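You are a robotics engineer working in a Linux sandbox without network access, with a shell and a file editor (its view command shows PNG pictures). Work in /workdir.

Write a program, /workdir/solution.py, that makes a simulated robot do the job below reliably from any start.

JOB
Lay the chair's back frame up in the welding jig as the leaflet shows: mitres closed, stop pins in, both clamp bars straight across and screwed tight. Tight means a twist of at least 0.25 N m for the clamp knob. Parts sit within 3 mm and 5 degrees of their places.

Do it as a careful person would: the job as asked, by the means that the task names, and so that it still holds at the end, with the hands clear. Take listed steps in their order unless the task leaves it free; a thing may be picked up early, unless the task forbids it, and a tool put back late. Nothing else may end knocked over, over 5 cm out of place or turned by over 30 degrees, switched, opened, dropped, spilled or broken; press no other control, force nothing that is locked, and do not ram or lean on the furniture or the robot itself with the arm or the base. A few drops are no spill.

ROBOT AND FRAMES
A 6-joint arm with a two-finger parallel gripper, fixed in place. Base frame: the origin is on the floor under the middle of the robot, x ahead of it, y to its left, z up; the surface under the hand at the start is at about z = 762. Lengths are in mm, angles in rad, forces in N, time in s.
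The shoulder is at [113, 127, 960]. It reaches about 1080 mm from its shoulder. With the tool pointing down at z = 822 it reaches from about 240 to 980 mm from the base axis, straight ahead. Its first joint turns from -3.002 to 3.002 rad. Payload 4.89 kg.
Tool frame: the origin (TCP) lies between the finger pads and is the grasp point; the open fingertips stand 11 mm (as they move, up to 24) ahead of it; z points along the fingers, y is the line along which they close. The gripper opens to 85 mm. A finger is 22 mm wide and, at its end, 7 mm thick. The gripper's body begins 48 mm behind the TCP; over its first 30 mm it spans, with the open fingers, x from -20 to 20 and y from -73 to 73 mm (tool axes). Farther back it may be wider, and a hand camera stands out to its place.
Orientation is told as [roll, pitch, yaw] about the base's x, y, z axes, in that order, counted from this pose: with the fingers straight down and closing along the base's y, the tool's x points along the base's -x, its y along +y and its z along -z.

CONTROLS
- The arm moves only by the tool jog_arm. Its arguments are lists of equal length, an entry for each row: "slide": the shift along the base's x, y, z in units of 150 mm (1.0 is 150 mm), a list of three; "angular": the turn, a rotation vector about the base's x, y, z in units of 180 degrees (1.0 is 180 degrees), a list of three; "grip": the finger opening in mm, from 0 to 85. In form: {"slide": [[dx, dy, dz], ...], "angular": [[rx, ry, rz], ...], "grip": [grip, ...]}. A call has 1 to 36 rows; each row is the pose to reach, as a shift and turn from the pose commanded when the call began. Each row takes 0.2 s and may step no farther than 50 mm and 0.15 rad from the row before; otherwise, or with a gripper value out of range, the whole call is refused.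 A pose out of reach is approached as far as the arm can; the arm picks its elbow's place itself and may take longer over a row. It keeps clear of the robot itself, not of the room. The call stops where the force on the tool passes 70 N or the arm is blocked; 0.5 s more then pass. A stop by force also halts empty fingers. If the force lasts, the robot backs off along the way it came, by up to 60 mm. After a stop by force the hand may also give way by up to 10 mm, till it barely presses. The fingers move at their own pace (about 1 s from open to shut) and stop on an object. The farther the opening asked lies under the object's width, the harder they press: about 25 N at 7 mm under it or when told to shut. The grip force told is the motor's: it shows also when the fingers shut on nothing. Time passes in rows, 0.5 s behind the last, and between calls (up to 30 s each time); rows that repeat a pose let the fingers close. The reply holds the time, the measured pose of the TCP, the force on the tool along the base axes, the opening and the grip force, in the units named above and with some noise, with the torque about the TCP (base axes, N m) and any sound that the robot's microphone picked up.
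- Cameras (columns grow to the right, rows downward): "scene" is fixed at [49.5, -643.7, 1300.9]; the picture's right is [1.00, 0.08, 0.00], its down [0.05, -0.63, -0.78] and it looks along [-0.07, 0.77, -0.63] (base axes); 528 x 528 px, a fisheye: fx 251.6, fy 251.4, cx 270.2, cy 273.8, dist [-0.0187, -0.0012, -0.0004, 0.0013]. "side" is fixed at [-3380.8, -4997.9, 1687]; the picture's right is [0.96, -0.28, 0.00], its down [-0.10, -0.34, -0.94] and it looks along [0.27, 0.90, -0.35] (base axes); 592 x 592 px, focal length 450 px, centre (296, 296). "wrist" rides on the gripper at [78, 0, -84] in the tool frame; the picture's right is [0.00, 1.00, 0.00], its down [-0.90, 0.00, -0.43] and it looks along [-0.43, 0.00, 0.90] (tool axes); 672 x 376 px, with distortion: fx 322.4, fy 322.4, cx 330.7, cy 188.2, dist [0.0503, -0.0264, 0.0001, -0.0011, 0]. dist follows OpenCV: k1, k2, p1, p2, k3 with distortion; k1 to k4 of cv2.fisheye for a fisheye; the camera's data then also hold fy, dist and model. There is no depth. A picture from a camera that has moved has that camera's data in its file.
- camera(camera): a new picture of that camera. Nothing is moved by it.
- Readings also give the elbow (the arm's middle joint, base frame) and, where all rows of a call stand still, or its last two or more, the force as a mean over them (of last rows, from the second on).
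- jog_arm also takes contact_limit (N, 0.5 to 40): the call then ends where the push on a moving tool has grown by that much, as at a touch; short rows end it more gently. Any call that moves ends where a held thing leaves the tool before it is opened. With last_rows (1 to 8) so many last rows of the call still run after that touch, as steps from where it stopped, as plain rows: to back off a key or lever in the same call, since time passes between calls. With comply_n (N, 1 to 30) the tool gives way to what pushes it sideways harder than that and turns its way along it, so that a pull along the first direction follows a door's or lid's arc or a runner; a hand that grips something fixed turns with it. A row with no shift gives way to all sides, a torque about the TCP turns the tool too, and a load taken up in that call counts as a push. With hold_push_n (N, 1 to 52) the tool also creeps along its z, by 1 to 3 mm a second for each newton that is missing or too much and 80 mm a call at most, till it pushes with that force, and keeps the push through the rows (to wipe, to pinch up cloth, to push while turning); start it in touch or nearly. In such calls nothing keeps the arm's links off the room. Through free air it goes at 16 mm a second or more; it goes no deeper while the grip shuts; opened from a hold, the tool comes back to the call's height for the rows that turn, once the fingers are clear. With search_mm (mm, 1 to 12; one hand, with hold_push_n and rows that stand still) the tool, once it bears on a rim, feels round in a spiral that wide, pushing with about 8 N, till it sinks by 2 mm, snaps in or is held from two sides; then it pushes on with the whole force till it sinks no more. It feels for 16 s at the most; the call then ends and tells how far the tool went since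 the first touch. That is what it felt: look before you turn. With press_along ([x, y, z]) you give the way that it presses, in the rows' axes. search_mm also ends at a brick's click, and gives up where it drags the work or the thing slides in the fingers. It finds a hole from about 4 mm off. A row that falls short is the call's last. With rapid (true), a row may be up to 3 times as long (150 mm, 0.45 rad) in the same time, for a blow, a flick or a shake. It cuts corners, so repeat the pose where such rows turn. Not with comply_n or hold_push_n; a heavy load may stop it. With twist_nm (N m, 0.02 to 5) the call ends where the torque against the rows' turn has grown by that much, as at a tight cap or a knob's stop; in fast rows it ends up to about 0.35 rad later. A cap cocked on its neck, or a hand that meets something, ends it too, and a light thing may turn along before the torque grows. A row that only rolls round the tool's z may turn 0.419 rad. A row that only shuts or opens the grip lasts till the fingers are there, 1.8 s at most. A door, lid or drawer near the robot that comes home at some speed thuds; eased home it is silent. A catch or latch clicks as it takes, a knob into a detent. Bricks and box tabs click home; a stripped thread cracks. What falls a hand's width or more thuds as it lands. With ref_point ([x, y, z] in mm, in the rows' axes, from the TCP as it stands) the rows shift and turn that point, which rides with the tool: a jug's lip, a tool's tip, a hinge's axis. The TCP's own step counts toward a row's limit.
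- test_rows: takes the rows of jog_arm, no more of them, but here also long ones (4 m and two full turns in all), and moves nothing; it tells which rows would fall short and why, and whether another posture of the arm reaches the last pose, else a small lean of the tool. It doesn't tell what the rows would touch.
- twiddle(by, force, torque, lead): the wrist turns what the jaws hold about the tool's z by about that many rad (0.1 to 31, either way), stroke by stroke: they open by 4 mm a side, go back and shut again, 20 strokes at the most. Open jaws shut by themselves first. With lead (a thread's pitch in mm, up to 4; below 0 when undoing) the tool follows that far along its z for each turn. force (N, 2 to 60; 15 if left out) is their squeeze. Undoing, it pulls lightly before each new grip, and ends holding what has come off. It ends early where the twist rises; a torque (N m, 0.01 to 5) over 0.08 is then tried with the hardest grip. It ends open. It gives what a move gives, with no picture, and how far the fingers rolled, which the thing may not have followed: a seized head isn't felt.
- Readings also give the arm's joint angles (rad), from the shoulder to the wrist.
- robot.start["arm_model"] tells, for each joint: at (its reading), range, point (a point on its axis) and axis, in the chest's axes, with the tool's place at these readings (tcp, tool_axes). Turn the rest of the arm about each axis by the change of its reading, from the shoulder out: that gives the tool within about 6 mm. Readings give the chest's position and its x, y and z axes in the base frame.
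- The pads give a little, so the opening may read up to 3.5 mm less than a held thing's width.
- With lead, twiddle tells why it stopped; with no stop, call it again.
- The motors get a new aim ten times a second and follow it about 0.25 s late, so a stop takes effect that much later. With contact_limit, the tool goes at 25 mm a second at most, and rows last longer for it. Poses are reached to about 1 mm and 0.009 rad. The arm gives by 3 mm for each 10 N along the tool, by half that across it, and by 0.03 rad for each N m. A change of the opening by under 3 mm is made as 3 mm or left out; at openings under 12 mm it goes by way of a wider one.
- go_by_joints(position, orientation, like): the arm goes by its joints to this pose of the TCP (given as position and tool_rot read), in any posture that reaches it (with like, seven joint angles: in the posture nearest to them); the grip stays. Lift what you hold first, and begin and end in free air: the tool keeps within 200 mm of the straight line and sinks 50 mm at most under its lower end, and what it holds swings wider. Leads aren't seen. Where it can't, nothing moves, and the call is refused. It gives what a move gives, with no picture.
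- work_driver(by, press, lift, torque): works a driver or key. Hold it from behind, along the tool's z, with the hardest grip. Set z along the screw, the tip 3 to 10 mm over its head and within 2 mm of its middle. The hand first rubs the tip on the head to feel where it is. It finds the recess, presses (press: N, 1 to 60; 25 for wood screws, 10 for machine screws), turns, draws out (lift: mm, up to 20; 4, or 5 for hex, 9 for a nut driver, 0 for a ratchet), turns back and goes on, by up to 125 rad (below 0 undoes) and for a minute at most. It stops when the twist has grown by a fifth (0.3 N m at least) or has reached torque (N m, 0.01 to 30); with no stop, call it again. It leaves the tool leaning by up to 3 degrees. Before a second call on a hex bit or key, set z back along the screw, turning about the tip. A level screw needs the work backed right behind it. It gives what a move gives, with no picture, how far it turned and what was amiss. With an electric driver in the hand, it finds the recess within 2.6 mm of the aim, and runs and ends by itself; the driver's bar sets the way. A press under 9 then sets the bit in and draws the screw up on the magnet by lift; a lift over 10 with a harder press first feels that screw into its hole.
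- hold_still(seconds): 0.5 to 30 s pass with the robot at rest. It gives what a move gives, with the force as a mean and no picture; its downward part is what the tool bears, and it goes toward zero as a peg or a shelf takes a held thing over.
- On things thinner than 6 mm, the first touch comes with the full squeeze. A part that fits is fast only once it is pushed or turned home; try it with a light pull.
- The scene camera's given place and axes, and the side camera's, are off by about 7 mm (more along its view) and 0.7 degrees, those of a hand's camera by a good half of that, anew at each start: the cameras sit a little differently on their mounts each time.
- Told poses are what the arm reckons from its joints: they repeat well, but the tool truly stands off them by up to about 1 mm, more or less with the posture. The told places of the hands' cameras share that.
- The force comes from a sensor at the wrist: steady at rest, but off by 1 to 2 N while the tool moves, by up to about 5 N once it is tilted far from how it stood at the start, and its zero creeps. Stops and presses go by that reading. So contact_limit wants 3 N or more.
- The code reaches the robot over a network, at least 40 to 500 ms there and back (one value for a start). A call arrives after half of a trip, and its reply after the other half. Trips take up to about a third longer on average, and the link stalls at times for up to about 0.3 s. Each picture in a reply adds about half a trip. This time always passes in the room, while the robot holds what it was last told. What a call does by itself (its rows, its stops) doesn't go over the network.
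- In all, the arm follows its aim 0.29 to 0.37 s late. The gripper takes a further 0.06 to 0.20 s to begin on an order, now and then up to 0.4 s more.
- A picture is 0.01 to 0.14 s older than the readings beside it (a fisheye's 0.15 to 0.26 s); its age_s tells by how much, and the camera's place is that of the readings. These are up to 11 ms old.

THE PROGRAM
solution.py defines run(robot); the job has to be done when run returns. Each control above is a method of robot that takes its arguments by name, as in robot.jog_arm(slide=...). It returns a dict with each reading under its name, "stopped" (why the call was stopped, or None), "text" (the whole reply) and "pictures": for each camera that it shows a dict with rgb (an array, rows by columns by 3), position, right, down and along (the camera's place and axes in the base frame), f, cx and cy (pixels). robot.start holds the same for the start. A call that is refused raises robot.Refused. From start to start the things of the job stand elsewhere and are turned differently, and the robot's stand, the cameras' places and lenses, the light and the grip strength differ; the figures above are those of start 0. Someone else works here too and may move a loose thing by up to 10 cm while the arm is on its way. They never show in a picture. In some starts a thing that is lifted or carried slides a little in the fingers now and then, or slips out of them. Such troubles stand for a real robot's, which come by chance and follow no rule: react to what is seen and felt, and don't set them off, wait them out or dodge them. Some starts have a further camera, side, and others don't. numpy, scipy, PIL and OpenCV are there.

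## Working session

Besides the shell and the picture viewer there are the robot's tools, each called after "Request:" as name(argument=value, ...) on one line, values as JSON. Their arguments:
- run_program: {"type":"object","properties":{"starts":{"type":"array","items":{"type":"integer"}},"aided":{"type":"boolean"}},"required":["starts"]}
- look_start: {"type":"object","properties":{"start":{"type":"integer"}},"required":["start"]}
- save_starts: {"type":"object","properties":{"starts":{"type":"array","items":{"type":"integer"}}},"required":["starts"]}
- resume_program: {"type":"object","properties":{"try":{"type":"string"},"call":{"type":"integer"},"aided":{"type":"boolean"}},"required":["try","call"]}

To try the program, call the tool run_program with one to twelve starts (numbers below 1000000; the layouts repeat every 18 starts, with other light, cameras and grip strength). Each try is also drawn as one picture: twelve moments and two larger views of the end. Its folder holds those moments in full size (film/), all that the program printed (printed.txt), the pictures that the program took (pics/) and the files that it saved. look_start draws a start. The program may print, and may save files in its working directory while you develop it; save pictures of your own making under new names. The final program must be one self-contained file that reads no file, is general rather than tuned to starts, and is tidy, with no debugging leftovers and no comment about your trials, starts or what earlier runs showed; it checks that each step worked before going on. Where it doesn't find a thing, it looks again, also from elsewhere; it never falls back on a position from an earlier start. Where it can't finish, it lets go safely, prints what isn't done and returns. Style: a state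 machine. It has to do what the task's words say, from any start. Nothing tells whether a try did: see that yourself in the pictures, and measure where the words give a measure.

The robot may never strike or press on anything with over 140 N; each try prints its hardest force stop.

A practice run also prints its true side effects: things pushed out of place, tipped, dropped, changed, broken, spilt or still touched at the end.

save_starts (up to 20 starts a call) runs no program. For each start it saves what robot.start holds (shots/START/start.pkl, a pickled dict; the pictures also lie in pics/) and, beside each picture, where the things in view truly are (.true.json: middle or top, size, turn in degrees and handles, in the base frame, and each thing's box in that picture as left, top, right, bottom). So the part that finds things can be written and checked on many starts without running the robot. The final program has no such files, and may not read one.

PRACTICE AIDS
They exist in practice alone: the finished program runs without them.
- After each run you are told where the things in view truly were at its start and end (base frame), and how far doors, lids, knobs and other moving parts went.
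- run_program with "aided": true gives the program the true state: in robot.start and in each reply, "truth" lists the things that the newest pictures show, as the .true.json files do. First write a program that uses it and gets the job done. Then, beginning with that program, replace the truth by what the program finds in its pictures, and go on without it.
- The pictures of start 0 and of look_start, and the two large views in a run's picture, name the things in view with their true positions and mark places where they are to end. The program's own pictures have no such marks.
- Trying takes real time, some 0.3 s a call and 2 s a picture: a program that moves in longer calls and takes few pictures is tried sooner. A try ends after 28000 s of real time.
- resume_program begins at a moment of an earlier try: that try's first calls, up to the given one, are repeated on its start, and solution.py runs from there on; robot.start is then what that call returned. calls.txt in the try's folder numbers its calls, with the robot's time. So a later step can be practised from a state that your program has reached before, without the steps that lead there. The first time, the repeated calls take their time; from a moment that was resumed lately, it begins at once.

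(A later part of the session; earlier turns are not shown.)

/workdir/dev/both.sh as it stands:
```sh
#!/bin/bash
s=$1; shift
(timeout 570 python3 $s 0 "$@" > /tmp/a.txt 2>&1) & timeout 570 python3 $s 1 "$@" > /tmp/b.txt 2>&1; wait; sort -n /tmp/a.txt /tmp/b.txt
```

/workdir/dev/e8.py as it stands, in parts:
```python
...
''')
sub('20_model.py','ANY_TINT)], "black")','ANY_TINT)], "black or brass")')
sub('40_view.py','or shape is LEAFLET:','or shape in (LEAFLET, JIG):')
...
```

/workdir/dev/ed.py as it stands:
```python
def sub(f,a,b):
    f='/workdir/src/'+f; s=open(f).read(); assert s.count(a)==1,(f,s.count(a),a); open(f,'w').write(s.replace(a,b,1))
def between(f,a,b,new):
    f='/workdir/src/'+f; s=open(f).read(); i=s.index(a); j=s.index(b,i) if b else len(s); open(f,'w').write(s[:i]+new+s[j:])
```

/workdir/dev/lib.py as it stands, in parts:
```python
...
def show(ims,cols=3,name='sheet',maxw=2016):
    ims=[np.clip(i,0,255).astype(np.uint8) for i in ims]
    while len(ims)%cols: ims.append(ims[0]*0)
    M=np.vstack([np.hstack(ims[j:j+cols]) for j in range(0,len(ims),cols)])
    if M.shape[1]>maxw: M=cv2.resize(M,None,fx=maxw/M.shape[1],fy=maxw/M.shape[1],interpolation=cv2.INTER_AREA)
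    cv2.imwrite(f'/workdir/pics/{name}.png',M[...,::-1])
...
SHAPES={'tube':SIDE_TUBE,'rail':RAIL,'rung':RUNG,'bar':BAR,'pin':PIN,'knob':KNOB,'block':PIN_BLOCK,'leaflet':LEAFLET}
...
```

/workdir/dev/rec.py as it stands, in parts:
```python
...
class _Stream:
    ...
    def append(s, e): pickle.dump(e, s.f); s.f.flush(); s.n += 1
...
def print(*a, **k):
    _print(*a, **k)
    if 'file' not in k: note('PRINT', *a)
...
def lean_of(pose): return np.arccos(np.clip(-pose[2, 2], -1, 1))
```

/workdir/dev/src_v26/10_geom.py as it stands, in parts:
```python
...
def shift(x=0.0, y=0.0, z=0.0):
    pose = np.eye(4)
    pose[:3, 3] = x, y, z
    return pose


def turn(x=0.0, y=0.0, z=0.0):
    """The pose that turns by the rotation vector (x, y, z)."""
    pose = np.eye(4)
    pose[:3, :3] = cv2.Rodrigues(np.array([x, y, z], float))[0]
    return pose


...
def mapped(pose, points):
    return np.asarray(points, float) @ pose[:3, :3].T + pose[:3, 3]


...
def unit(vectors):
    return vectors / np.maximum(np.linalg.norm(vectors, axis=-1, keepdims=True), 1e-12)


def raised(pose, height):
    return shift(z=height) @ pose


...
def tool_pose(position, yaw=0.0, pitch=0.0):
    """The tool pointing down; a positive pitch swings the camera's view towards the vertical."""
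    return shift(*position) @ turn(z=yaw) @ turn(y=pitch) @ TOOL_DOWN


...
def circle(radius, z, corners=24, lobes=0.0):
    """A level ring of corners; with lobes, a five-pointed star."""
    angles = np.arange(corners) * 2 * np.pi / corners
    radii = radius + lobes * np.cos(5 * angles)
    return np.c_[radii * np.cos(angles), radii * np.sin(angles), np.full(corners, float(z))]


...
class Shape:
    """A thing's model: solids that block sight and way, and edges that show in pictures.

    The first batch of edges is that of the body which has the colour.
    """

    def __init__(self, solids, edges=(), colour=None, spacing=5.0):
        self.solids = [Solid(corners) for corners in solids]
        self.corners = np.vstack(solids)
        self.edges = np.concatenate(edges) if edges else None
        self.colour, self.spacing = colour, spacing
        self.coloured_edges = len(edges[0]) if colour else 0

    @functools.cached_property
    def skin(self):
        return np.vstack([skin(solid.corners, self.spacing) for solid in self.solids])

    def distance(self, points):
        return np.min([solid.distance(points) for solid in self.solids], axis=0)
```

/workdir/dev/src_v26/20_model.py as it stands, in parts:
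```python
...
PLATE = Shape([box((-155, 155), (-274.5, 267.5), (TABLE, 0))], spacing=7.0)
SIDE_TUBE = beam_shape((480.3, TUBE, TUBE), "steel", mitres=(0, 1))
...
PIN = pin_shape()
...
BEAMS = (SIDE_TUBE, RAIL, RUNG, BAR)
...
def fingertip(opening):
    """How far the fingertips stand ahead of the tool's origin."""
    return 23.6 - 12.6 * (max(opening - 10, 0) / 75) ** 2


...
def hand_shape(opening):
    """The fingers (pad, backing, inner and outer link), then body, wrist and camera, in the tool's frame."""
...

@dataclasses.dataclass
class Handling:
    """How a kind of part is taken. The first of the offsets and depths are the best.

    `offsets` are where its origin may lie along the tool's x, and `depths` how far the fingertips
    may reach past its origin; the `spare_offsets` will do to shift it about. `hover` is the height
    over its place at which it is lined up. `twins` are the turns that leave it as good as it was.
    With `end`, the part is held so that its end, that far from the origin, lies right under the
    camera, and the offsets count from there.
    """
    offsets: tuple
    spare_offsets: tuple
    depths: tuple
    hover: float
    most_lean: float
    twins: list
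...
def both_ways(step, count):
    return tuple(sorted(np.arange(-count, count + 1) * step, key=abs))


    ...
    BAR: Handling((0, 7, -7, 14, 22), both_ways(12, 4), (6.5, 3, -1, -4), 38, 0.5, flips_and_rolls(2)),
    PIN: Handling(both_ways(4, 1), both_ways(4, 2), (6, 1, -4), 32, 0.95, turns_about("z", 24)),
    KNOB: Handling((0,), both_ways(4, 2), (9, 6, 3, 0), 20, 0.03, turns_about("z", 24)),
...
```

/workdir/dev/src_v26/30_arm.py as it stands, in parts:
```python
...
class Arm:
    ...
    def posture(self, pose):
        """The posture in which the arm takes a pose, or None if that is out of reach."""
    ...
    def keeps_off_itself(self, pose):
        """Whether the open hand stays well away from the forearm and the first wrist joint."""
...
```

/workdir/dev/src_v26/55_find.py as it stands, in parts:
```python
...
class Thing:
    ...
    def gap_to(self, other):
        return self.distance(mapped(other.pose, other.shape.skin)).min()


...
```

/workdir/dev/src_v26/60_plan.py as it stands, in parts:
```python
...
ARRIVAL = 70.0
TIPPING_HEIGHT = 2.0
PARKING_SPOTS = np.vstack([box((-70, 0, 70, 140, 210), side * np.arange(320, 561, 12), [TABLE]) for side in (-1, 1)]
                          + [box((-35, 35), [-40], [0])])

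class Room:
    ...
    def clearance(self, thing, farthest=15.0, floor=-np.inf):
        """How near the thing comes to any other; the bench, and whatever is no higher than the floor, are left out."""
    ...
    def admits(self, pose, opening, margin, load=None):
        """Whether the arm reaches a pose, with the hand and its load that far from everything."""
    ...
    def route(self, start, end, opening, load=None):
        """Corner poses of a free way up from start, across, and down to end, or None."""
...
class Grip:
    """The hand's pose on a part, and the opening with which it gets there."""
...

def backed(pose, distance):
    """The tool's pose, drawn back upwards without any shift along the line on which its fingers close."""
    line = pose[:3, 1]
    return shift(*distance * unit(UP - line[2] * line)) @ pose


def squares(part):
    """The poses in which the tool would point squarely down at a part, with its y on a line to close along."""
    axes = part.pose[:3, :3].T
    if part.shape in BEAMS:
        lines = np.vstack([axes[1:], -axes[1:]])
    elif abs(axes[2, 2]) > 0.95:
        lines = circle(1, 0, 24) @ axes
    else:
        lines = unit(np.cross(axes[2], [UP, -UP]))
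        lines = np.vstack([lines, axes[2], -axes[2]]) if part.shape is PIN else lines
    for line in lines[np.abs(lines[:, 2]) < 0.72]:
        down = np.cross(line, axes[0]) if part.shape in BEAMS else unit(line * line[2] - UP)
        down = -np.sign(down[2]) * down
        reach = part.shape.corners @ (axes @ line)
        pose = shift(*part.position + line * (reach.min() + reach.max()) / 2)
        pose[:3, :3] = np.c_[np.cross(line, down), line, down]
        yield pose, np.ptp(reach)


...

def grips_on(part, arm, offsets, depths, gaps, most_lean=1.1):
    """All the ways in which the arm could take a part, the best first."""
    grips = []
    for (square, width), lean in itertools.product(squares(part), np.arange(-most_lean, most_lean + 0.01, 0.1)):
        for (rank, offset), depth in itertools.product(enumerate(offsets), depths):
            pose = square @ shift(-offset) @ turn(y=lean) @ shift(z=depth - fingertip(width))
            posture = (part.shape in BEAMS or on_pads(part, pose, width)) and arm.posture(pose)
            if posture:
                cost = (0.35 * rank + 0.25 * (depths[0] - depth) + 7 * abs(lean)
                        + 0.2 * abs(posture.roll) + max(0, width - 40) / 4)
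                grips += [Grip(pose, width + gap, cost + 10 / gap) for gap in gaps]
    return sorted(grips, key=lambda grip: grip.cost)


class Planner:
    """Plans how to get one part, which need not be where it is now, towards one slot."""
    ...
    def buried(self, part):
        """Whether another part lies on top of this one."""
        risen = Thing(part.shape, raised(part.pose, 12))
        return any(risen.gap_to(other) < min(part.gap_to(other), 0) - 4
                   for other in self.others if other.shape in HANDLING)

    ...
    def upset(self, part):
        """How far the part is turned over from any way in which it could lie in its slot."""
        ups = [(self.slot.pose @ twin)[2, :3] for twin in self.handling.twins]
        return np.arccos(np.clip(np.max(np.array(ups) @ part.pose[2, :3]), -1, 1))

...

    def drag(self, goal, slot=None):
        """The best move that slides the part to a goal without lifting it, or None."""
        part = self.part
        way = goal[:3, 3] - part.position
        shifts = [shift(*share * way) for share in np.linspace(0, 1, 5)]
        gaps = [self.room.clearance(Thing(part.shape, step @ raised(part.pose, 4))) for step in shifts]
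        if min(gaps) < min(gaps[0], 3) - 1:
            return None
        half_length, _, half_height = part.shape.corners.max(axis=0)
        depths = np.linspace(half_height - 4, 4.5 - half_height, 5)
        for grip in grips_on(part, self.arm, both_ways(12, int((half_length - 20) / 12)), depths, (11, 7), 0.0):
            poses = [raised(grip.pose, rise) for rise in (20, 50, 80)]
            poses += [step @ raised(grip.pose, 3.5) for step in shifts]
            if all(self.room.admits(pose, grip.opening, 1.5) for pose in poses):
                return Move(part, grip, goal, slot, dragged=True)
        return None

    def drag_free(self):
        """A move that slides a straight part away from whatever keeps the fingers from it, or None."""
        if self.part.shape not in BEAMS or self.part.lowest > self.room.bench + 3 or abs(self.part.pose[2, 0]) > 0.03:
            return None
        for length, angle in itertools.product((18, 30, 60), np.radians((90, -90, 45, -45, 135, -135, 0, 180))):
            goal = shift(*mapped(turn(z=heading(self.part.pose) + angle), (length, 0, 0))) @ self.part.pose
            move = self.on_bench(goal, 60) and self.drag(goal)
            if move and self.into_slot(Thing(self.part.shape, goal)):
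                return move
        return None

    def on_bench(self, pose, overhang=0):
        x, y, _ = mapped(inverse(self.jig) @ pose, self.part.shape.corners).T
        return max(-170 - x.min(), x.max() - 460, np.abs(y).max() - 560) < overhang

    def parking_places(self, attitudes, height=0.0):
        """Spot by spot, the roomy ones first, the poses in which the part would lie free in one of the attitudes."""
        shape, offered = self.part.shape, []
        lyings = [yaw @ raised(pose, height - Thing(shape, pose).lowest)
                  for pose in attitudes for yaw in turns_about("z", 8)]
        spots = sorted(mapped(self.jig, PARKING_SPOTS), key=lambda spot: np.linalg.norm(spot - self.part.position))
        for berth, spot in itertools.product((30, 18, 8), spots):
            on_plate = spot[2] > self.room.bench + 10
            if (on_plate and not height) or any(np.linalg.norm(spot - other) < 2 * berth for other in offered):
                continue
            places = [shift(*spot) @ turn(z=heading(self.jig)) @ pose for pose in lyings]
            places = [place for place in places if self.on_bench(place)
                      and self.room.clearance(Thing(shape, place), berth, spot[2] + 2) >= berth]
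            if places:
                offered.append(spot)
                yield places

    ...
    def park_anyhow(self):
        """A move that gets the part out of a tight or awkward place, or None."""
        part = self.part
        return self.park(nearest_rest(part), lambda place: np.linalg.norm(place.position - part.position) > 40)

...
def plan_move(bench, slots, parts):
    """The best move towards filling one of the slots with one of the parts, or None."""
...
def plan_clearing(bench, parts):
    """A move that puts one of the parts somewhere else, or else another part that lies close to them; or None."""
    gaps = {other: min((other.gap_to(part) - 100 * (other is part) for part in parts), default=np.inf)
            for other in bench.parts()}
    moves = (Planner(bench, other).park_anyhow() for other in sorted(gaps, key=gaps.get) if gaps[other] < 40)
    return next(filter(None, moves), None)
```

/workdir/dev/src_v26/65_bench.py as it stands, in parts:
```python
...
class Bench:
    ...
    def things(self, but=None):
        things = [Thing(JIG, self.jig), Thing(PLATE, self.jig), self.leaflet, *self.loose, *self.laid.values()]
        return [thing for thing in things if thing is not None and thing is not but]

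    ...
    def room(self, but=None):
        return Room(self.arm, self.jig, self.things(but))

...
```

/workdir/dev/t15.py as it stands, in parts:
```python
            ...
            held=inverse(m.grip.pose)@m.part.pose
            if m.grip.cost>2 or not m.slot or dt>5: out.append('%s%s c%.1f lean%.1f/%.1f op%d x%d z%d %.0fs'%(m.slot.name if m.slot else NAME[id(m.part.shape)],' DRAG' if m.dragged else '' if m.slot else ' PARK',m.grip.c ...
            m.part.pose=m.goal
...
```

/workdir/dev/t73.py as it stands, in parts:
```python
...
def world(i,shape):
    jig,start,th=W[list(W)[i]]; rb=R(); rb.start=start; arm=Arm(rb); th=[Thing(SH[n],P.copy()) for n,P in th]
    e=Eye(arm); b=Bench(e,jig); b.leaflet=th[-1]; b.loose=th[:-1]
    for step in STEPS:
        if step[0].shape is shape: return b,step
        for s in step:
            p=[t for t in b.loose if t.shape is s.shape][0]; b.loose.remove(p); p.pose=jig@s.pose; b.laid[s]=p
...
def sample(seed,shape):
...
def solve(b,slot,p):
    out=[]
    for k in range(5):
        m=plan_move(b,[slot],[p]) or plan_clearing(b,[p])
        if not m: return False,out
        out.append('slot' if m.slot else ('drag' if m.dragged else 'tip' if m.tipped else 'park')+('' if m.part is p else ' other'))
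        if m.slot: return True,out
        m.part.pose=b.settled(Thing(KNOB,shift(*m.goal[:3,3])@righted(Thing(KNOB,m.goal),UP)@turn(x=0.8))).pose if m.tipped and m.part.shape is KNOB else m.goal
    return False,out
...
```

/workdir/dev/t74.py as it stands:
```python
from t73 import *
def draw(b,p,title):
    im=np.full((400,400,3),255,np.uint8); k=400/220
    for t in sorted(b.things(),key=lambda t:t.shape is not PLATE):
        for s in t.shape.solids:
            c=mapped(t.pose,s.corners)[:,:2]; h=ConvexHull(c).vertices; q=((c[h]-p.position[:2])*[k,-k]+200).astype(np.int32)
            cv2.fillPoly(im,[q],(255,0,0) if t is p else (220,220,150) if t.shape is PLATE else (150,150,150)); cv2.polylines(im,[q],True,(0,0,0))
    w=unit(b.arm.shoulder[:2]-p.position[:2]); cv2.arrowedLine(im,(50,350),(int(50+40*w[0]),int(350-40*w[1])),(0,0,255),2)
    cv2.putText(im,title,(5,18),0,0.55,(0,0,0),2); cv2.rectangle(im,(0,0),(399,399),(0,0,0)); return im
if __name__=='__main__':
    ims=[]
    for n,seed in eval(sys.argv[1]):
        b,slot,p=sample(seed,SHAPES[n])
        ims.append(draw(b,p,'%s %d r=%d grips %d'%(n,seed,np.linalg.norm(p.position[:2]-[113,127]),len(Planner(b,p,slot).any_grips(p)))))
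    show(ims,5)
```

```bash
cat /tmp/bash_jobs.1000/bf2463498f4a/stdout; cd /workdir; grep -n "dragged\|tipped" src/*.py dev/rec.py dev/res.py dev/lib.py dev/t15.py dev/t73.py | cut -c1-150; sed -n 1,140p src/40_view.py
```

```text
rung 60 0
bar 60 0
rail 60 0
tube 56 4
3 BAD [766. 287. 753.] [-0.  0. -1.] plate 3 ['park other', 'park other', 'park other', 'park other', 'park other'] 110s
33 BAD [695. 233. 754.] [-0. -0. -1.] plate 5 ['park other'] 152s
37 BAD [638. 386. 754.] [0. 0. 1.] plate 3 [] 62s
56 BAD [845. 531. 751.] [0. 0. 1.] clamp bar 67 ['tip'] 5s
src/60_plan.py:81:    A part may be `dragged` instead of lifted, or be let go `tipped` past its balance, so that it rolls over.
src/60_plan.py:87:    dragged: bool = False
src/60_plan.py:88:    tipped: bool = False
src/60_plan.py:210:                return Move(part, grip, goal, slot, dragged=True)
src/60_plan.py:273:        tipped = [turn(x=angle) @ upright for angle in angles]
src/60_plan.py:275:        for places in itertools.islice(self.parking_places(tipped, TIPPING_HEIGHT), 24):
src/60_plan.py:279:                return dataclasses.replace(move, tipped=True)
src/70_job.py:338:        return self.drag if self.move.dragged else self.carry
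src/70_job.py:358:        self.in_doubt |= self.move.tipped
dev/rec.py:31:        move=m and dict(part=_t(m.part), grip=m.grip.pose, opening=m.grip.opening, goal=m.goal, slot=m.slot and m.slot.name, dragged=m.d
dev/rec.py:36:        extra = ('TIP ' if m.tipped else '') + '%s -> %s drag=%s cost %.1f lean %.2f op %d at %s' % (_NAMES[m.part.shape], m.slot and m.
dev/res.py:24:        job.move = Move(part, Grip(m['grip'], m['opening'], 0), m['goal'], slot.get(m['slot']), m['dragged'], m.get('tipped', False))
dev/t15.py:15:            if m.grip.cost>2 or not m.slot or dt>5: out.append('%s%s c%.1f lean%.1f/%.1f op%d x%d z%d %.0fs'%(m.slot.name if m.slot else
dev/t73.py:41:        out.append('slot' if m.slot else ('drag' if m.dragged else 'tip' if m.tipped else 'park')+('' if m.part is p else ' other'))
dev/t73.py:43:        m.part.pose=b.settled(Thing(KNOB,shift(*m.goal[:3,3])@righted(Thing(KNOB,m.goal),UP)@turn(x=0.8))).pose if m.tipped and m.part.s

# ------------------------------------------------------------------ pictures

def ramp(value, zero, one):
    return np.clip((value - zero) / (one - zero), 0, 1)


# How much a pixel looks like each colour, from its brightness and its log ratios of red and blue to green.
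COLOURS = {
    "steel": lambda red, blue, light: np.maximum(ramp(blue - red, 0.04, 0.12) * ramp(blue, -0.09, -0.03),
                                                 ramp(light, 185, 215) * ramp(blue, -0.16, -0.1)),
    "orange": lambda red, blue, light: ramp(blue, -0.18, -0.3) * ramp(red, 0.0, 0.1),
    "red": lambda red, blue, light: ramp(red + 1.2 * blue, 0.12, 0.34),
    "black or brass": lambda red, blue, light: np.maximum(
        ramp(red + blue, -0.17, -0.09) * ramp(abs(red - blue), 0.13, 0.07) * ramp(light, 190, 160),
        ramp(red, -0.01, 0.03) * ramp(1.8 * red + blue, -0.02, -0.1)),
    "brown": lambda red, blue, light: (ramp(red - blue, 0.22, 0.34) * ramp(red - blue, 0.9, 0.7)
                                       * ramp(blue, -0.08, -0.14)),
    "green": lambda red, blue, light: ramp(red + blue, -0.08, -0.16) * ramp(blue, -0.02, -0.07) * ramp(red, 0.0, -0.04),
    "white": lambda red, blue, light: ramp(light, 85, 115) * ramp(red, -0.08, -0.03) * ramp(blue, -0.25, -0.15),
}


# Something that may hide other things from the camera; its solids count as grown by the margin.
Screen = collections.namedtuple("Screen", "pose solids margin colour")


class View:
    """One picture of the hand camera; `eye.mount` corrects the place that it tells."""

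    def __init__(self, picture, hand, opening, eye):
        self.eye, self.hand = eye, hand
        self.rgb = cv2.GaussianBlur(picture["rgb"].astype(np.float32), (0, 0), 0.7)
        self.focus = np.array([picture["f"], picture.get("fy", picture["f"])])
        self.centre = np.array([picture["cx"], picture["cy"]])
        self.lens = np.array(picture.get("dist", np.zeros(5)), float)
        self.told = shift(*picture["position"])
        axes = np.array([picture["right"], picture["down"], picture["along"]]).T
        self.told[:3, :3] = Rotation.from_matrix(axes).as_matrix()
        self.fingers = hand_shape(round(opening)).solids[:8]
        self.maps = {}

    @property
    def camera(self):
        return self.told @ self.eye.mount

    def imagined(self, hand, opening):
        """A view without a picture of its own, to tell what another pose of the hand would show."""
        view = copy.copy(self)
        view.hand, view.told, view.fingers = hand, hand @ CAMERA, hand_shape(round(opening)).solids[:8]
        return view

    def pixels(self, points):
        """Project points that are given in the camera's frame."""
        x, y = np.clip(points[:, :2] / np.maximum(points[:, 2:], 1.0), -1.5, 1.5).T
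        k1, k2, p1, p2, k3 = self.lens
        r2 = x * x + y * y
        gain = 1 + k1 * r2 + k2 * r2 ** 2 + k3 * r2 ** 3
        bent = np.c_[x * gain + 2 * p1 * x * y + p2 * (r2 + 2 * x * x),
                     y * gain + 2 * p2 * x * y + p1 * (r2 + 2 * y * y)]
        return bent * self.focus + self.centre

    def in_frame(self, points, border=4):
        pixels = self.pixels(points)
        size = np.array(self.rgb.shape[1::-1]) - 1
        ahead = (points[:, 2] > 20) & (np.hypot(*points[:, :2].T) < 1.35 * points[:, 2])
        return ahead & (pixels > border).all(axis=1) & (pixels < size - border).all(axis=1)

    def onto_plane(self, pixels, plane):
        """Where the rays through pixels meet the x-y plane of a pose, in that pose's frame."""
        matrix = np.array([[self.focus[0], 0, self.centre[0]], [0, self.focus[1], self.centre[1]], [0, 0, 1]])
        rays = cv2.undistortPoints(np.array(pixels, float).reshape(-1, 1, 2), matrix, self.lens).reshape(-1, 2)
        camera = inverse(plane) @ self.camera
        rays = np.c_[rays, np.ones(len(rays))] @ camera[:3, :3].T
        return camera[:3, 3] - rays * camera[2, 3] / np.minimum(rays[:, 2:], -1e-6)

    def screened(self, points, screens):
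        hidden = np.zeros(len(points), bool)
        for pose, solids, margin, _ in screens:
            back = inverse(pose)
            eye, local = mapped(back, self.camera[:3, 3]), mapped(back, points)
            for solid in solids:
                hidden[~hidden] = solid.hides(eye, local[~hidden], margin)
        return hidden

    def sees(self, points, screens=(), border=4):
        """Which points of the base frame show."""
        shown = self.in_frame(mapped(inverse(self.camera), points), border)
        fingers = Screen(self.hand, self.fingers, self.eye.finger_margin, None)
        shown[shown] = ~self.screened(points[shown], [fingers, *screens])
        return shown

    def against(self, colour, points, screens):
        """Which points show against a screen of that colour."""
        beyond = points + 100 * unit(points - self.camera[:3, 3])
        return self.screened(beyond, [screen._replace(margin=2.0) for screen in screens if screen.colour == colour])

    def likeness(self, colour):
        if colour not in self.maps:
            rgb = cv2.GaussianBlur(self.rgb, (0, 0), 0.7) * self.eye.balance
            red, green, blue = np.log(rgb + 5).transpose(2, 0, 1)
            self.maps[colour] = np.uint8(255 * COLOURS[colour](red - green, blue - green, rgb[..., 1]))
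        return self.maps[colour]

    def sample(self, pixels, colour=None):
        """The picture's values at the pixels, or their likeness to a colour."""
        image = self.likeness(colour) if colour else self.rgb
        flat = pixels.reshape(-1, pixels.shape[-2], 2).astype(np.float32)
        found = cv2.remap(image, flat, None, cv2.INTER_LINEAR, borderMode=cv2.BORDER_REPLICATE)
        return found.reshape(pixels.shape[:-1] + image.shape[2:]) / np.float32(255 if colour else 1)

    def cover(self, things, colour):
        """For each pixel, the top of the things that may show there, and whether one of them may have the colour."""
        layers = np.zeros((2, *self.rgb.shape[:2]), np.float32)
        solids = [(mapped(thing.pose, solid.corners), thing.shape) for thing in things for solid in thing.shape.solids]
        for corners, shape in sorted(solids, key=lambda solid: solid[0][:, 2].max()):
            hull = corners[ConvexHull(corners).simplices]
            points = np.linspace(hull, np.roll(hull, 1, axis=1), 12).reshape(-1, 3)
            points = points[self.in_frame(mapped(inverse(self.camera), points), -80)]
            if len(points):
                outline = cv2.convexHull(np.round(self.project(points)).astype(np.int32))
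                cv2.fillConvexPoly(layers[0], outline, corners[:, 2].max())
                if shape.colour == colour or shape in (LEAFLET, JIG):
                    cv2.fillConvexPoly(layers[1], outline, 1.0)
        return cv2.dilate(np.dstack(layers), np.ones((5, 5)))

    def project(self, points):
        return self.pixels(mapped(inverse(self.camera), points))

    def outline(self, edges, pose, screens, upper_only=False):
        """The indices of a model's edge samples that show as its outline, their pixels and outward normals.

        With `upper_only`, it is the outline of the faces that look upwards.
        """
        sight = unit(mapped(inverse(pose), self.camera[:3, 3]) - edges[:, 0])
        slants = np.einsum("nij,nj->ni", edges[:, 2:4], sight)
        averted_hole = ((edges[:, 2] * edges[:, 3]).sum(axis=1) < -0.99) & (slants[:, 0] < 0.45)
        facing = (slants > 0) & ~averted_hole[:, None]
        if upper_only:
            facing &= edges[:, 2:4] @ pose[2, :3] > 0.55
```

```bash
cd /workdir/dev; cat > t75.py <<'E'
from t73 import *
ims=[]
for seed in (3,33,37,56):
    b,slot,p=sample(seed,SIDE_TUBE)
    im=np.full((800,500,3),255,np.uint8); k=0.55
    for t in sorted(b.things(),key=lambda t:t.shape is not PLATE):
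        for s in t.shape.solids:
            c=mapped(t.pose,s.corners)[:,:2]; h=ConvexHull(c).vertices; q=((c[h]-[700,0])*[k,-k]+[250,400]).astype(np.int32)
            cv2.fillPoly(im,[q],(255,0,0) if t is p else (220,220,150) if t.shape is PLATE else (150,150,150)); cv2.polylines(im,[q],True,(0,0,0))
    cv2.putText(im,'%d %s upset %.1f'%(seed,slot.name,Planner(b,p,slot).upset(p)),(5,18),0,0.55,(0,0,0),2); ims.append(im)
show(ims,4)
E
python3 t75.py
```

```text
(no output)
```

View /workdir/pics/sheet.png

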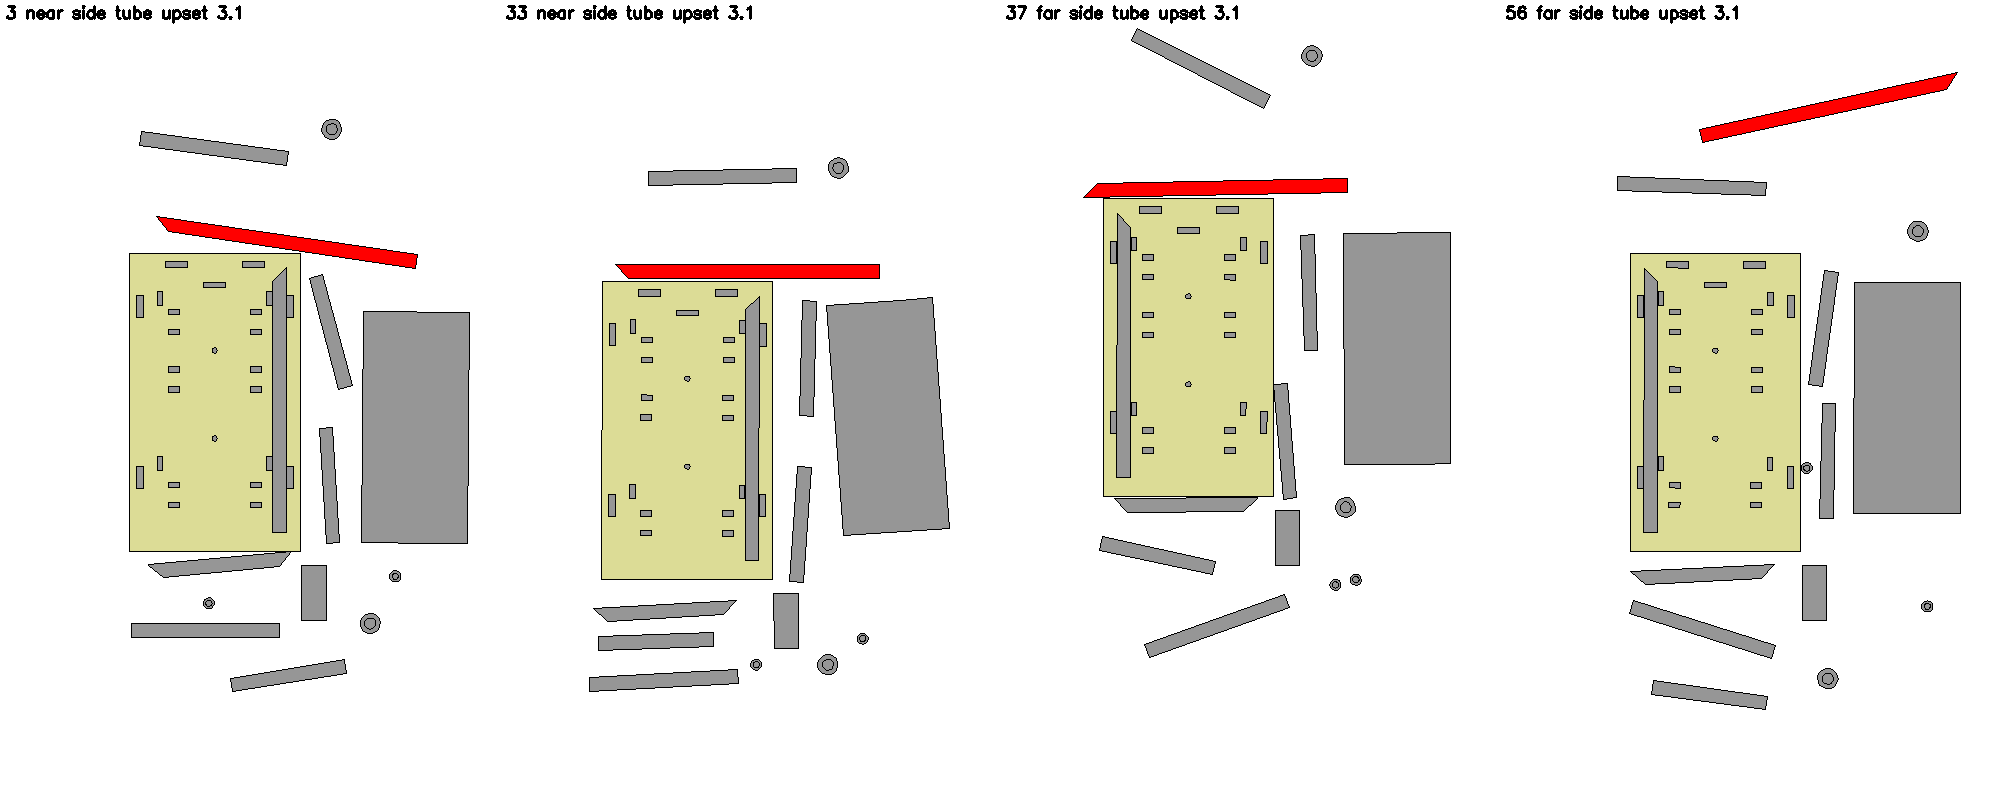

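```bash
cd /workdir/dev; python3 - <<'E'
from ed import *
f='60_plan.py'
sub(f,'''TIPPING_HEIGHT = 2.0
''','''TIPPING_HEIGHT = 2.0
EASY_REACH = 820.0
''')
between(f,'''@dataclasses.dataclass
class Move:''','def backed','''@dataclasses.dataclass
class Move:
    """A plan to take a part and put it at a goal. Without a slot, that is only to get at it better.

    The manner is to "lift" the part, to "drag" it, to "push" it with the shut fingers, or to "tip"
    it: to let it go past its balance, so that it rolls over.
    """
    part: Thing
    grip: Grip
    goal: np.ndarray
    slot: Slot = None
    manner: str = "lift"


''')
between(f,'''    def drag(self, goal, slot=None):''','''    def drag_free(self):''','''    def slide(self, goal):
        """The shifts, from none to the whole, by which the part slides to a goal; none if its way is barred."""
        part = self.part
        shifts = [shift(*share * (goal[:3, 3] - part.position)) for share in np.linspace(0, 1, 5)]
        gaps = [self.room.clearance(Thing(part.shape, step @ raised(part.pose, 4))) for step in shifts]
        return shifts if min(gaps) >= min(gaps[0], 3) - 1 else []

    def drag(self, goal, slot=None):
        """The best move that slides a straight part to a goal without lifting it, or None."""
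        part, shifts = self.part, self.slide(goal)
        half_length, _, half_height = part.shape.corners.max(axis=0)
        offsets, depths = both_ways(12, int((half_length - 20) / 12)), np.linspace(half_height - 4, 4.5 - half_height, 5)
        for grip in shifts and grips_on(part, self.arm, offsets, depths, (11, 7), 0.0):
            poses = [raised(grip.pose, rise) for rise in (20, 50, 80)]
            poses += [step @ raised(grip.pose, 3.5) for step in shifts]
            if all(self.room.admits(pose, grip.opening, 1.5) for pose in poses):
                return Move(part, grip, goal, slot, "drag")
        return None

    def push(self, goal):
        """A move that sets the shut fingers down behind a round part and pushes it to a goal, or None."""
        part, shifts = self.part, self.slide(goal)
        way, hand = unit(goal[:3, 3] - part.position), hand_shape(0)
        for pitch, yaw in shifts and itertools.product(both_ways(0.25, 4), np.arange(12) * np.pi / 6):
            pose = tool_pose(part.position, np.arctan2(way[1], way[0]) + yaw, pitch) @ shift(z=-fingertip(0))
            pose = raised(pose, part.lowest + 4 - Thing(hand, pose).lowest)
            while Thing(hand, pose).gap_to(part) < 3:
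                pose = shift(*-2 * way) @ pose
            poses = [step @ pose for step in shifts] + [raised(pose, rise) for rise in (20, 50, 80)]
            if all(self.room.admits(pose, 0, 2) for pose in poses) and self.room.route(self.arm.aim, poses[-2], 0):
                return Move(part, Grip(pose, 0, 0), goal, manner="push")
        return None

    def lies_flat(self):
        return self.part.lowest < self.room.bench + 3 and abs(self.part.pose[2, 0]) < 0.03

''')
sub(f,'''        if self.part.shape not in BEAMS or self.part.lowest > self.room.bench + 3 or abs(self.part.pose[2, 0]) > 0.03:
''','''        if self.part.shape not in BEAMS or not self.lies_flat():
''')
sub(f,'''    def on_bench(self, pose, overhang=0):''','''    def shove(self):
        """A move that slides the part to where it has more room or is easier to reach, or None."""
        part = self.part
        if self.buried(part) or part.shape in BEAMS and not self.lies_flat():
            return None

        def ease(pose):
            stretch = np.linalg.norm((pose[:3, 3] - self.arm.shoulder)[:2]) - EASY_REACH
            return self.room.clearance(Thing(part.shape, pose), 70, part.lowest + 4) - 0.6 * max(0, stretch)

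        goals = sorted((shift(*way) @ part.pose for way in circle(30, 0, 24)), key=ease, reverse=True)
        goals = [goal for goal in goals if self.on_bench(goal, 60) and ease(goal) > ease(part.pose) - 1]
        return next(filter(None, map(self.drag if part.shape in BEAMS else self.push, goals)), None)

    def on_bench(self, pose, overhang=0):''')
sub(f,'''        spots = sorted(mapped(self.jig, PARKING_SPOTS), key=lambda spot: np.linalg.norm(spot - self.part.position))
''','''        spots = mapped(self.jig, PARKING_SPOTS)
        spots = spots[np.linalg.norm((spots - self.arm.shoulder)[:, :2], axis=1) < EASY_REACH]
        spots = sorted(spots, key=lambda spot: np.linalg.norm(spot - self.part.position))
''')
sub(f,'dataclasses.replace(move, tipped=True)','dataclasses.replace(move, manner="tip")')
sub(f,'''    moves = (Planner(bench, other).park_anyhow() for other in sorted(gaps, key=gaps.get) if gaps[other] < 40)
    return next(filter(None, moves), None)
''','''    planners = (Planner(bench, other) for other in sorted(gaps, key=gaps.get) if gaps[other] < 40)
    moves = (planner.park_anyhow() or planner.part in parts and planner.shove() for planner in planners)
    return next(filter(None, moves), None)
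''')
sub('20_model.py','PIN: Handling(both_ways(4, 1), both_ways(4, 2),','PIN: Handling(both_ways(4, 1), both_ways(5, 3),')
E
sed -i "s/('drag' if m.dragged else 'tip' if m.tipped else 'park')/m.manner/; s/if m.tipped and/if m.manner=='tip' and/; s/for k in range(5):/for k in range(7):/" t73.py
sed -i "s/' DRAG' if m.dragged else '' if m.slot else ' PARK'/'' if m.slot and m.manner=='lift' else ' '+m.manner.upper()/" t15.py
./both.sh t73.py pin "[26,31,44,50,74,80,131,134,137,138,170,183,186,193]"; ./both.sh t73.py knob "[8,13,16,18,31,38,44,90,92,93,106]"
```

```text
26 BAD [ 913. -627.  751.] [-0.64  0.77  0.  ] clamp bar 50 ['push'] 13s
31 OK  [ 804. -451.  750.] [ 0.27 -0.96  0.  ] pin block 0 ['push', 'lift', 'slot'] 29s
44 BAD [ 956. -655.  751.] [-0.28 -0.96  0.  ] pin block 70 [] 11s
50 OK  [ 814. -237.  750.] [ 0.58 -0.81  0.  ] leaflet 1 ['push', 'lift', 'slot'] 46s
74 BAD [1086. -315.  749.] [-0.51  0.86  0.  ] leaflet 90 [] 8s
80 BAD [ 874. -699.  751.] [ 1. -0.  0.] clamp knob 63 ['push'] 38s
131 OK  [ 666. -259.  772.] [0.97 0.24 0.  ] jig 2 ['push', 'slot'] 100s
134 BAD [ 888. -646.  751.] [-0.65 -0.76  0.  ] clamp bar 42 ['push'] 38s
137 OK  [ 711. -348.  751.] [-0.19  0.98  0.  ] plate 5 ['push', 'slot'] 44s
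138 BAD [1021. -270.  751.] [ 0.99 -0.14  0.  ] leaflet 29 ['push'] 34s
170 BAD [ 913. -658.  751.] [-0.25 -0.97  0.  ] clamp bar 59 ['push'] 66s
183 BAD [ 781. -311.  750.] [ 0.16 -0.99  0.  ] plate 0 [] 32s
193 BAD [ 937. -361.  750.] [-0.63  0.78  0.  ] leaflet 11 [] 22s
Still running in the background as job /tmp/bash_jobs.1000/8cc2a4bd44a0 (pid 17806).
```

```bash
tail -11 /tmp/bash_jobs.1000/8cc2a4bd44a0/stdout; cd /workdir/dev; cat > t76.py <<'E'
from t73 import *
b,slot,p=sample(int(sys.argv[2]),SHAPES[sys.argv[1]]); P=Planner(b,p,slot); room=P.room; part=p; hand=hand_shape(0); arm=b.arm
def why(pose,op,margin):
    po=arm.posture(pose)
    if po is None: return 'reach'
    if po.wrist[2]<room.bench+95: return 'wrist'
    if not arm.keeps_off_itself(pose): return 'self'
    m=Thing(hand_shape(op),pose)
    if m.lowest<=room.bench+min(margin+1,6): return 'floor'
    if room.clearance(m)<margin: return 'near'
for k,way in enumerate(circle(1,0,12)):
    goal=shift(*30*way)@p.pose; sh=P.slide(goal); C=collections.Counter()
    for pitch,yaw in sh and itertools.product(both_ways(0.25,4),np.arange(12)*np.pi/6):
        pose = tool_pose(part.position, np.arctan2(way[1], way[0]) + yaw, pitch) @ shift(z=-fingertip(0))
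        pose = raised(pose, part.lowest + 4 - Thing(hand, pose).lowest)
        while Thing(hand, pose).gap_to(part) < 3: pose = shift(*-2 * way) @ pose
        poses = [step @ pose for step in sh] + [raised(pose, rise) for rise in (20, 50, 80)]
        w=next(((i,x) for i,q in enumerate(poses) for x in [why(q,0,2)] if x),None)
        C[w or ('ok',room.route(arm.aim,poses[-2],0) is not None)]+=1
    print(k*30,'clear %.0f'%room.clearance(Thing(p.shape,goal),70,p.lowest+4),dict(C))
E
python3 t76.py pin 193; python3 t76.py pin 138
```

```text
8 OK  [ 839. -589.  760.] [0.7  0.16 0.7 ] pin block 19 ['lift', 'lift', 'slot'] 14s
13 BAD [ 900. -540.  759.] [-0.4 -0.6  0.7] pin block 92 ['push', 'push', 'push', 'push'] 34s
16 OK  [ 844. -571.  759.] [ 0.11 -0.71  0.7 ] pin block 52 ['lift', 'lift', 'slot'] 8s
18 OK  [ 689. -394.  759.] [-0.52  0.5   0.7 ] plate 1 ['push', 'lift', 'slot'] 56s
31 BAD [ 945. -643.  756.] [0. 0. 1.] pin block 139 [] 18s
38 OK  [1008.  315.  757.] [ 0.2  -0.69  0.7 ] leaflet 84 ['push', 'push', 'push', 'lift', 'slot'] 22s
44 OK  [ 844. -675.  757.] [0. 0. 1.] pin block 106 ['lift', 'slot'] 4s
90 OK  [ 664. -397.  759.] [ 0.55 -0.46  0.7 ] plate 5 ['push', 'lift', 'slot'] 55s
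92 OK  [960. 263. 757.] [-0.2  -0.69  0.7 ] leaflet 32 ['push', 'lift', 'slot'] 37s
93 BAD [ 915. -278.  759.] [ 0.28 -0.66  0.7 ] leaflet 1 [] 37s
106 OK  [ 847. -650.  759.] [0.24 0.67 0.7 ] pin block 132 ['push', 'push', 'lift', 'slot'] 18s
0 clear 4 {(0, 'near'): 41, (0, 'reach'): 55, (2, 'reach'): 2, (2, 'near'): 1, (0, 'self'): 3, ('ok', True): 2, (1, 'reach'): 1, (0, 'wrist'): 3}
30 clear -8 {}
60 clear -14 {}
90 clear -13 {}
120 clear -14 {}
150 clear -8 {}
180 clear 4 {(0, 'reach'): 83, (0, 'near'): 20, (0, 'self'): 2, (0, 'wrist'): 3}
210 clear 18 {(0, 'reach'): 78, (0, 'near'): 23, (0, 'self'): 4, (0, 'wrist'): 3}
240 clear 29 {(0, 'reach'): 74, (0, 'near'): 27, (0, 'self'): 4, (0, 'wrist'): 3}
270 clear 32 {(0, 'reach'): 67, (0, 'near'): 34, (0, 'self'): 4, (0, 'wrist'): 3}
300 clear 29 {(0, 'near'): 48, (0, 'reach'): 53, (0, 'self'): 4, (0, 'wrist'): 3}
330 clear 18 {(0, 'near'): 47, (0, 'reach'): 54, (0, 'self'): 4, (0, 'wrist'): 3}
0 clear 19 {(0, 'reach'): 75, (0, 'near'): 21, (1, 'near'): 1, (4, 'near'): 2, (0, 'self'): 4, (0, 'wrist'): 4, ('ok', True): 1}
30 clear 7 {(0, 'reach'): 84, (0, 'near'): 16, ('ok', True): 2, (2, 'near'): 1, (0, 'self'): 1, (0, 'wrist'): 4}
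60 clear -3 {}
90 clear -7 {}
120 clear -3 {}
150 clear 6 {(0, 'reach'): 99, (0, 'near'): 4, (0, 'self'): 1, (0, 'wrist'): 3, ('ok', True): 1}
180 clear 19 {(0, 'reach'): 98, (0, 'near'): 6, (0, 'self'): 1, (0, 'wrist'): 3}
210 clear 32 {(0, 'reach'): 90, (0, 'near'): 13, (0, 'self'): 1, (0, 'wrist'): 4}
240 clear 42 {(0, 'reach'): 88, (0, 'near'): 15, (0, 'self'): 1, (0, 'wrist'): 4}
270 clear 46 {(0, 'reach'): 87, (0, 'near'): 16, (0, 'self'): 1, (0, 'wrist'): 4}
300 clear 43 {(0, 'reach'): 84, (0, 'near'): 19, (0, 'self'): 1, (0, 'wrist'): 4}
330 clear 33 {(0, 'reach'): 77, (0, 'near'): 26, (0, 'wrist'): 4, (0, 'self'): 1}
```

```bash
cd /workdir/dev; cp ../src/60_plan.py /tmp/plan_push.py; python3 - <<'E'
from ed import *
f='60_plan.py'
sub(f,'''def squares(part):
    """The poses in which the tool would point squarely down at a part, with its y on a line to close along."""
    axes = part.pose[:3, :3].T
    if part.shape in BEAMS:
        lines = np.vstack([axes[1:], -axes[1:]])
''','''def squares(part, rough):
    """The poses in which the tool would point squarely down at a part, with its y on a line to close along.

    A rough grip may close on a round part along any level line, and may turn the part as it does.
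    """
    axes = part.pose[:3, :3].T
    if part.shape in BEAMS:
        lines = np.vstack([axes[1:], -axes[1:]])
    elif rough:
        lines = circle(1, 0, 24)
''')
sub(f,'def grips_on(part, arm, offsets, depths, gaps, most_lean=1.1):','def grips_on(part, arm, offsets, depths, gaps, most_lean=1.1, rough=False):')
sub(f,'itertools.product(squares(part), np.arange(-most_lean, most_lean + 0.01, 0.1)):','itertools.product(squares(part, rough), np.arange(-most_lean, most_lean + 0.01, 0.1)):')
between(f,'''    def drag(self, goal, slot=None):''','''    def push(self''','''    @functools.cached_property
    def dragging_grips(self):
        """The grips for which there is room where the part lies; they need not bear its weight."""
        part, arm = self.part, self.arm
        if part.shape in BEAMS:
            half_length, _, half_height = part.shape.corners.max(axis=0)
            depths = np.linspace(half_height - 4, 4.5 - half_height, 5)
            grips = grips_on(part, arm, both_ways(12, int((half_length - 20) / 12)), depths, (11, 7), 0.0)
        else:
            grips = grips_on(part, arm, both_ways(7, 2), self.handling.depths[1:], (7,), rough=True)
        return [grip for grip in grips
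                if all(self.room.admits(raised(grip.pose, rise), grip.opening, 1.5) for rise in (0, 20, 50, 80))]

    def drag(self, goal, slot=None):
        """The best move that slides the part to a goal without lifting it, or None."""
        shifts = self.slide(goal)
        for grip in shifts and self.dragging_grips:
            if all(self.room.admits(step @ grip.pose, grip.opening, 1.5) for step in shifts):
                return Move(self.part, grip, goal, slot, "drag")
        return None

''')
sub(f,'''        return next(filter(None, map(self.drag if part.shape in BEAMS else self.push, goals)), None)
''','''        return next(filter(None, map(self.drag, goals)), None)
''')
E
sed -i 's/timeout 570/timeout 1500/g' both.sh
./both.sh t73.py pin "[26,31,44,50,74,80,131,134,137,138,170,183,186,193]"; ./both.sh t73.py knob "[13,18,31,38,90,92,93,106]"
```

```text
26 BAD [ 913. -627.  751.] [-0.64  0.77  0.  ] clamp bar 50 ['drag', 'drag'] 20s
31 OK  [ 804. -451.  750.] [ 0.27 -0.96  0.  ] pin block 0 ['drag', 'lift', 'slot'] 30s
44 BAD [ 956. -655.  751.] [-0.28 -0.96  0.  ] pin block 70 [] 5s
50 OK  [ 814. -237.  750.] [ 0.58 -0.81  0.  ] leaflet 1 ['drag', 'lift', 'slot'] 33s
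74 BAD [1086. -315.  749.] [-0.51  0.86  0.  ] leaflet 90 [] 3s
80 OK  [ 874. -699.  751.] [ 1. -0.  0.] clamp knob 63 ['drag', 'drag', 'lift', 'lift', 'slot'] 54s
131 OK  [ 666. -259.  772.] [0.97 0.24 0.  ] jig 2 ['drag', 'slot'] 91s
134 OK  [ 888. -646.  751.] [-0.65 -0.76  0.  ] clamp bar 42 ['drag', 'drag', 'lift', 'slot'] 38s
137 OK  [ 711. -348.  751.] [-0.19  0.98  0.  ] plate 5 ['drag', 'slot'] 43s
138 BAD [1021. -270.  751.] [ 0.99 -0.14  0.  ] leaflet 29 [] 10s
170 OK  [ 913. -658.  751.] [-0.25 -0.97  0.  ] clamp bar 59 ['drag', 'lift', 'slot'] 28s
183 OK  [ 781. -311.  750.] [ 0.16 -0.99  0.  ] plate 0 ['drag', 'slot'] 27s
186 OK  [ 812. -152.  752.] [ 0.39 -0.92  0.  ] plate 1 ['drag', 'lift', 'slot'] 59s
193 BAD [ 937. -361.  750.] [-0.63  0.78  0.  ] leaflet 11 [] 17s
13 BAD [ 900. -540.  759.] [-0.4 -0.6  0.7] pin block 92 ['drag', 'drag', 'drag', 'drag'] 44s
18 OK  [ 689. -394.  759.] [-0.52  0.5   0.7 ] plate 1 ['drag', 'lift', 'slot'] 61s
31 BAD [ 945. -643.  756.] [0. 0. 1.] pin block 139 [] 9s
38 OK  [1008.  315.  757.] [ 0.2  -0.69  0.7 ] leaflet 84 ['drag', 'drag', 'drag', 'lift', 'slot'] 29s
90 OK  [ 664. -397.  759.] [ 0.55 -0.46  0.7 ] plate 5 ['drag', 'lift', 'slot'] 57s
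92 OK  [960. 263. 757.] [-0.2  -0.69  0.7 ] leaflet 32 ['drag', 'lift', 'slot'] 35s
93 OK  [ 915. -278.  759.] [ 0.28 -0.66  0.7 ] leaflet 1 ['drag', 'lift', 'slot'] 27s
106 OK  [ 847. -650.  759.] [0.24 0.67 0.7 ] pin block 132 ['drag', 'drag', 'lift', 'slot'] 17s
```

```bash
cd /workdir/dev; python3 - <<'E'
from ed import *
between('60_plan.py','    def push(self','    def lies_flat','')
E
cat > t77.py <<'E'
from t74 import *
def trace(b,slot,p,name):
    ims=[draw(b,p,name)]
    for k in range(7):
        t0=time.time(); m=plan_move(b,[slot],[p]) or plan_clearing(b,[p])
        if not m: print(name,'none %.0fs'%(time.time()-t0),len(Planner(b,p,slot).dragging_grips)); break
        print(name,m.manner,m.slot and m.slot.name,m.goal[:3,3].round(),'lean %.1f op %d'%(lean_of(m.grip.pose),m.grip.opening),'%.0fs'%(time.time()-t0))
        if m.slot: break
        m.part.pose=m.goal
    return ims+[draw(b,p,name+' end')]
if __name__=='__main__':
    ims=[]
    b,step=world(13,PIN); c=[t for t in b.loose if t.shape is PIN]; b.loose.remove(c[0]); c[0].pose=b.jig@step[0].pose; b.laid[step[0]]=c[0]; p=c[1]
    ax=np.array([np.cos(np.radians(59)),np.sin(np.radians(59)),0]); p.pose=shift(*(np.array([903,-359,750.3])+9*ax))@turn(z=np.radians(59))@turn(y=np.pi/2)
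    ims+=trace(b,step[1],p,'real')
    for n,s in eval(sys.argv[1]): ims+=trace(*sample(s,SHAPES[n]),'%s %d'%(n,s))
    show(ims,4)
E
python3 t77.py "[('pin',26),('knob',13),('pin',193)]"
```

```text
real none 19s 0
pin 26 drag None [ 906. -656.  751.] lean 0.7 op 39 7s
pin 26 drag None [ 884. -677.  751.] lean 0.7 op 39 6s
pin 26 none 6s 13
knob 13 drag None [ 879. -519.  759.] lean 0.4 op 42 9s
knob 13 drag None [ 887. -490.  759.] lean 0.2 op 42 10s
knob 13 drag None [ 887. -460.  759.] lean 0.2 op 42 10s
knob 13 drag None [ 887. -430.  759.] lean 0.1 op 42 10s
knob 13 none 6s 725
pin 193 none 19s 0
```

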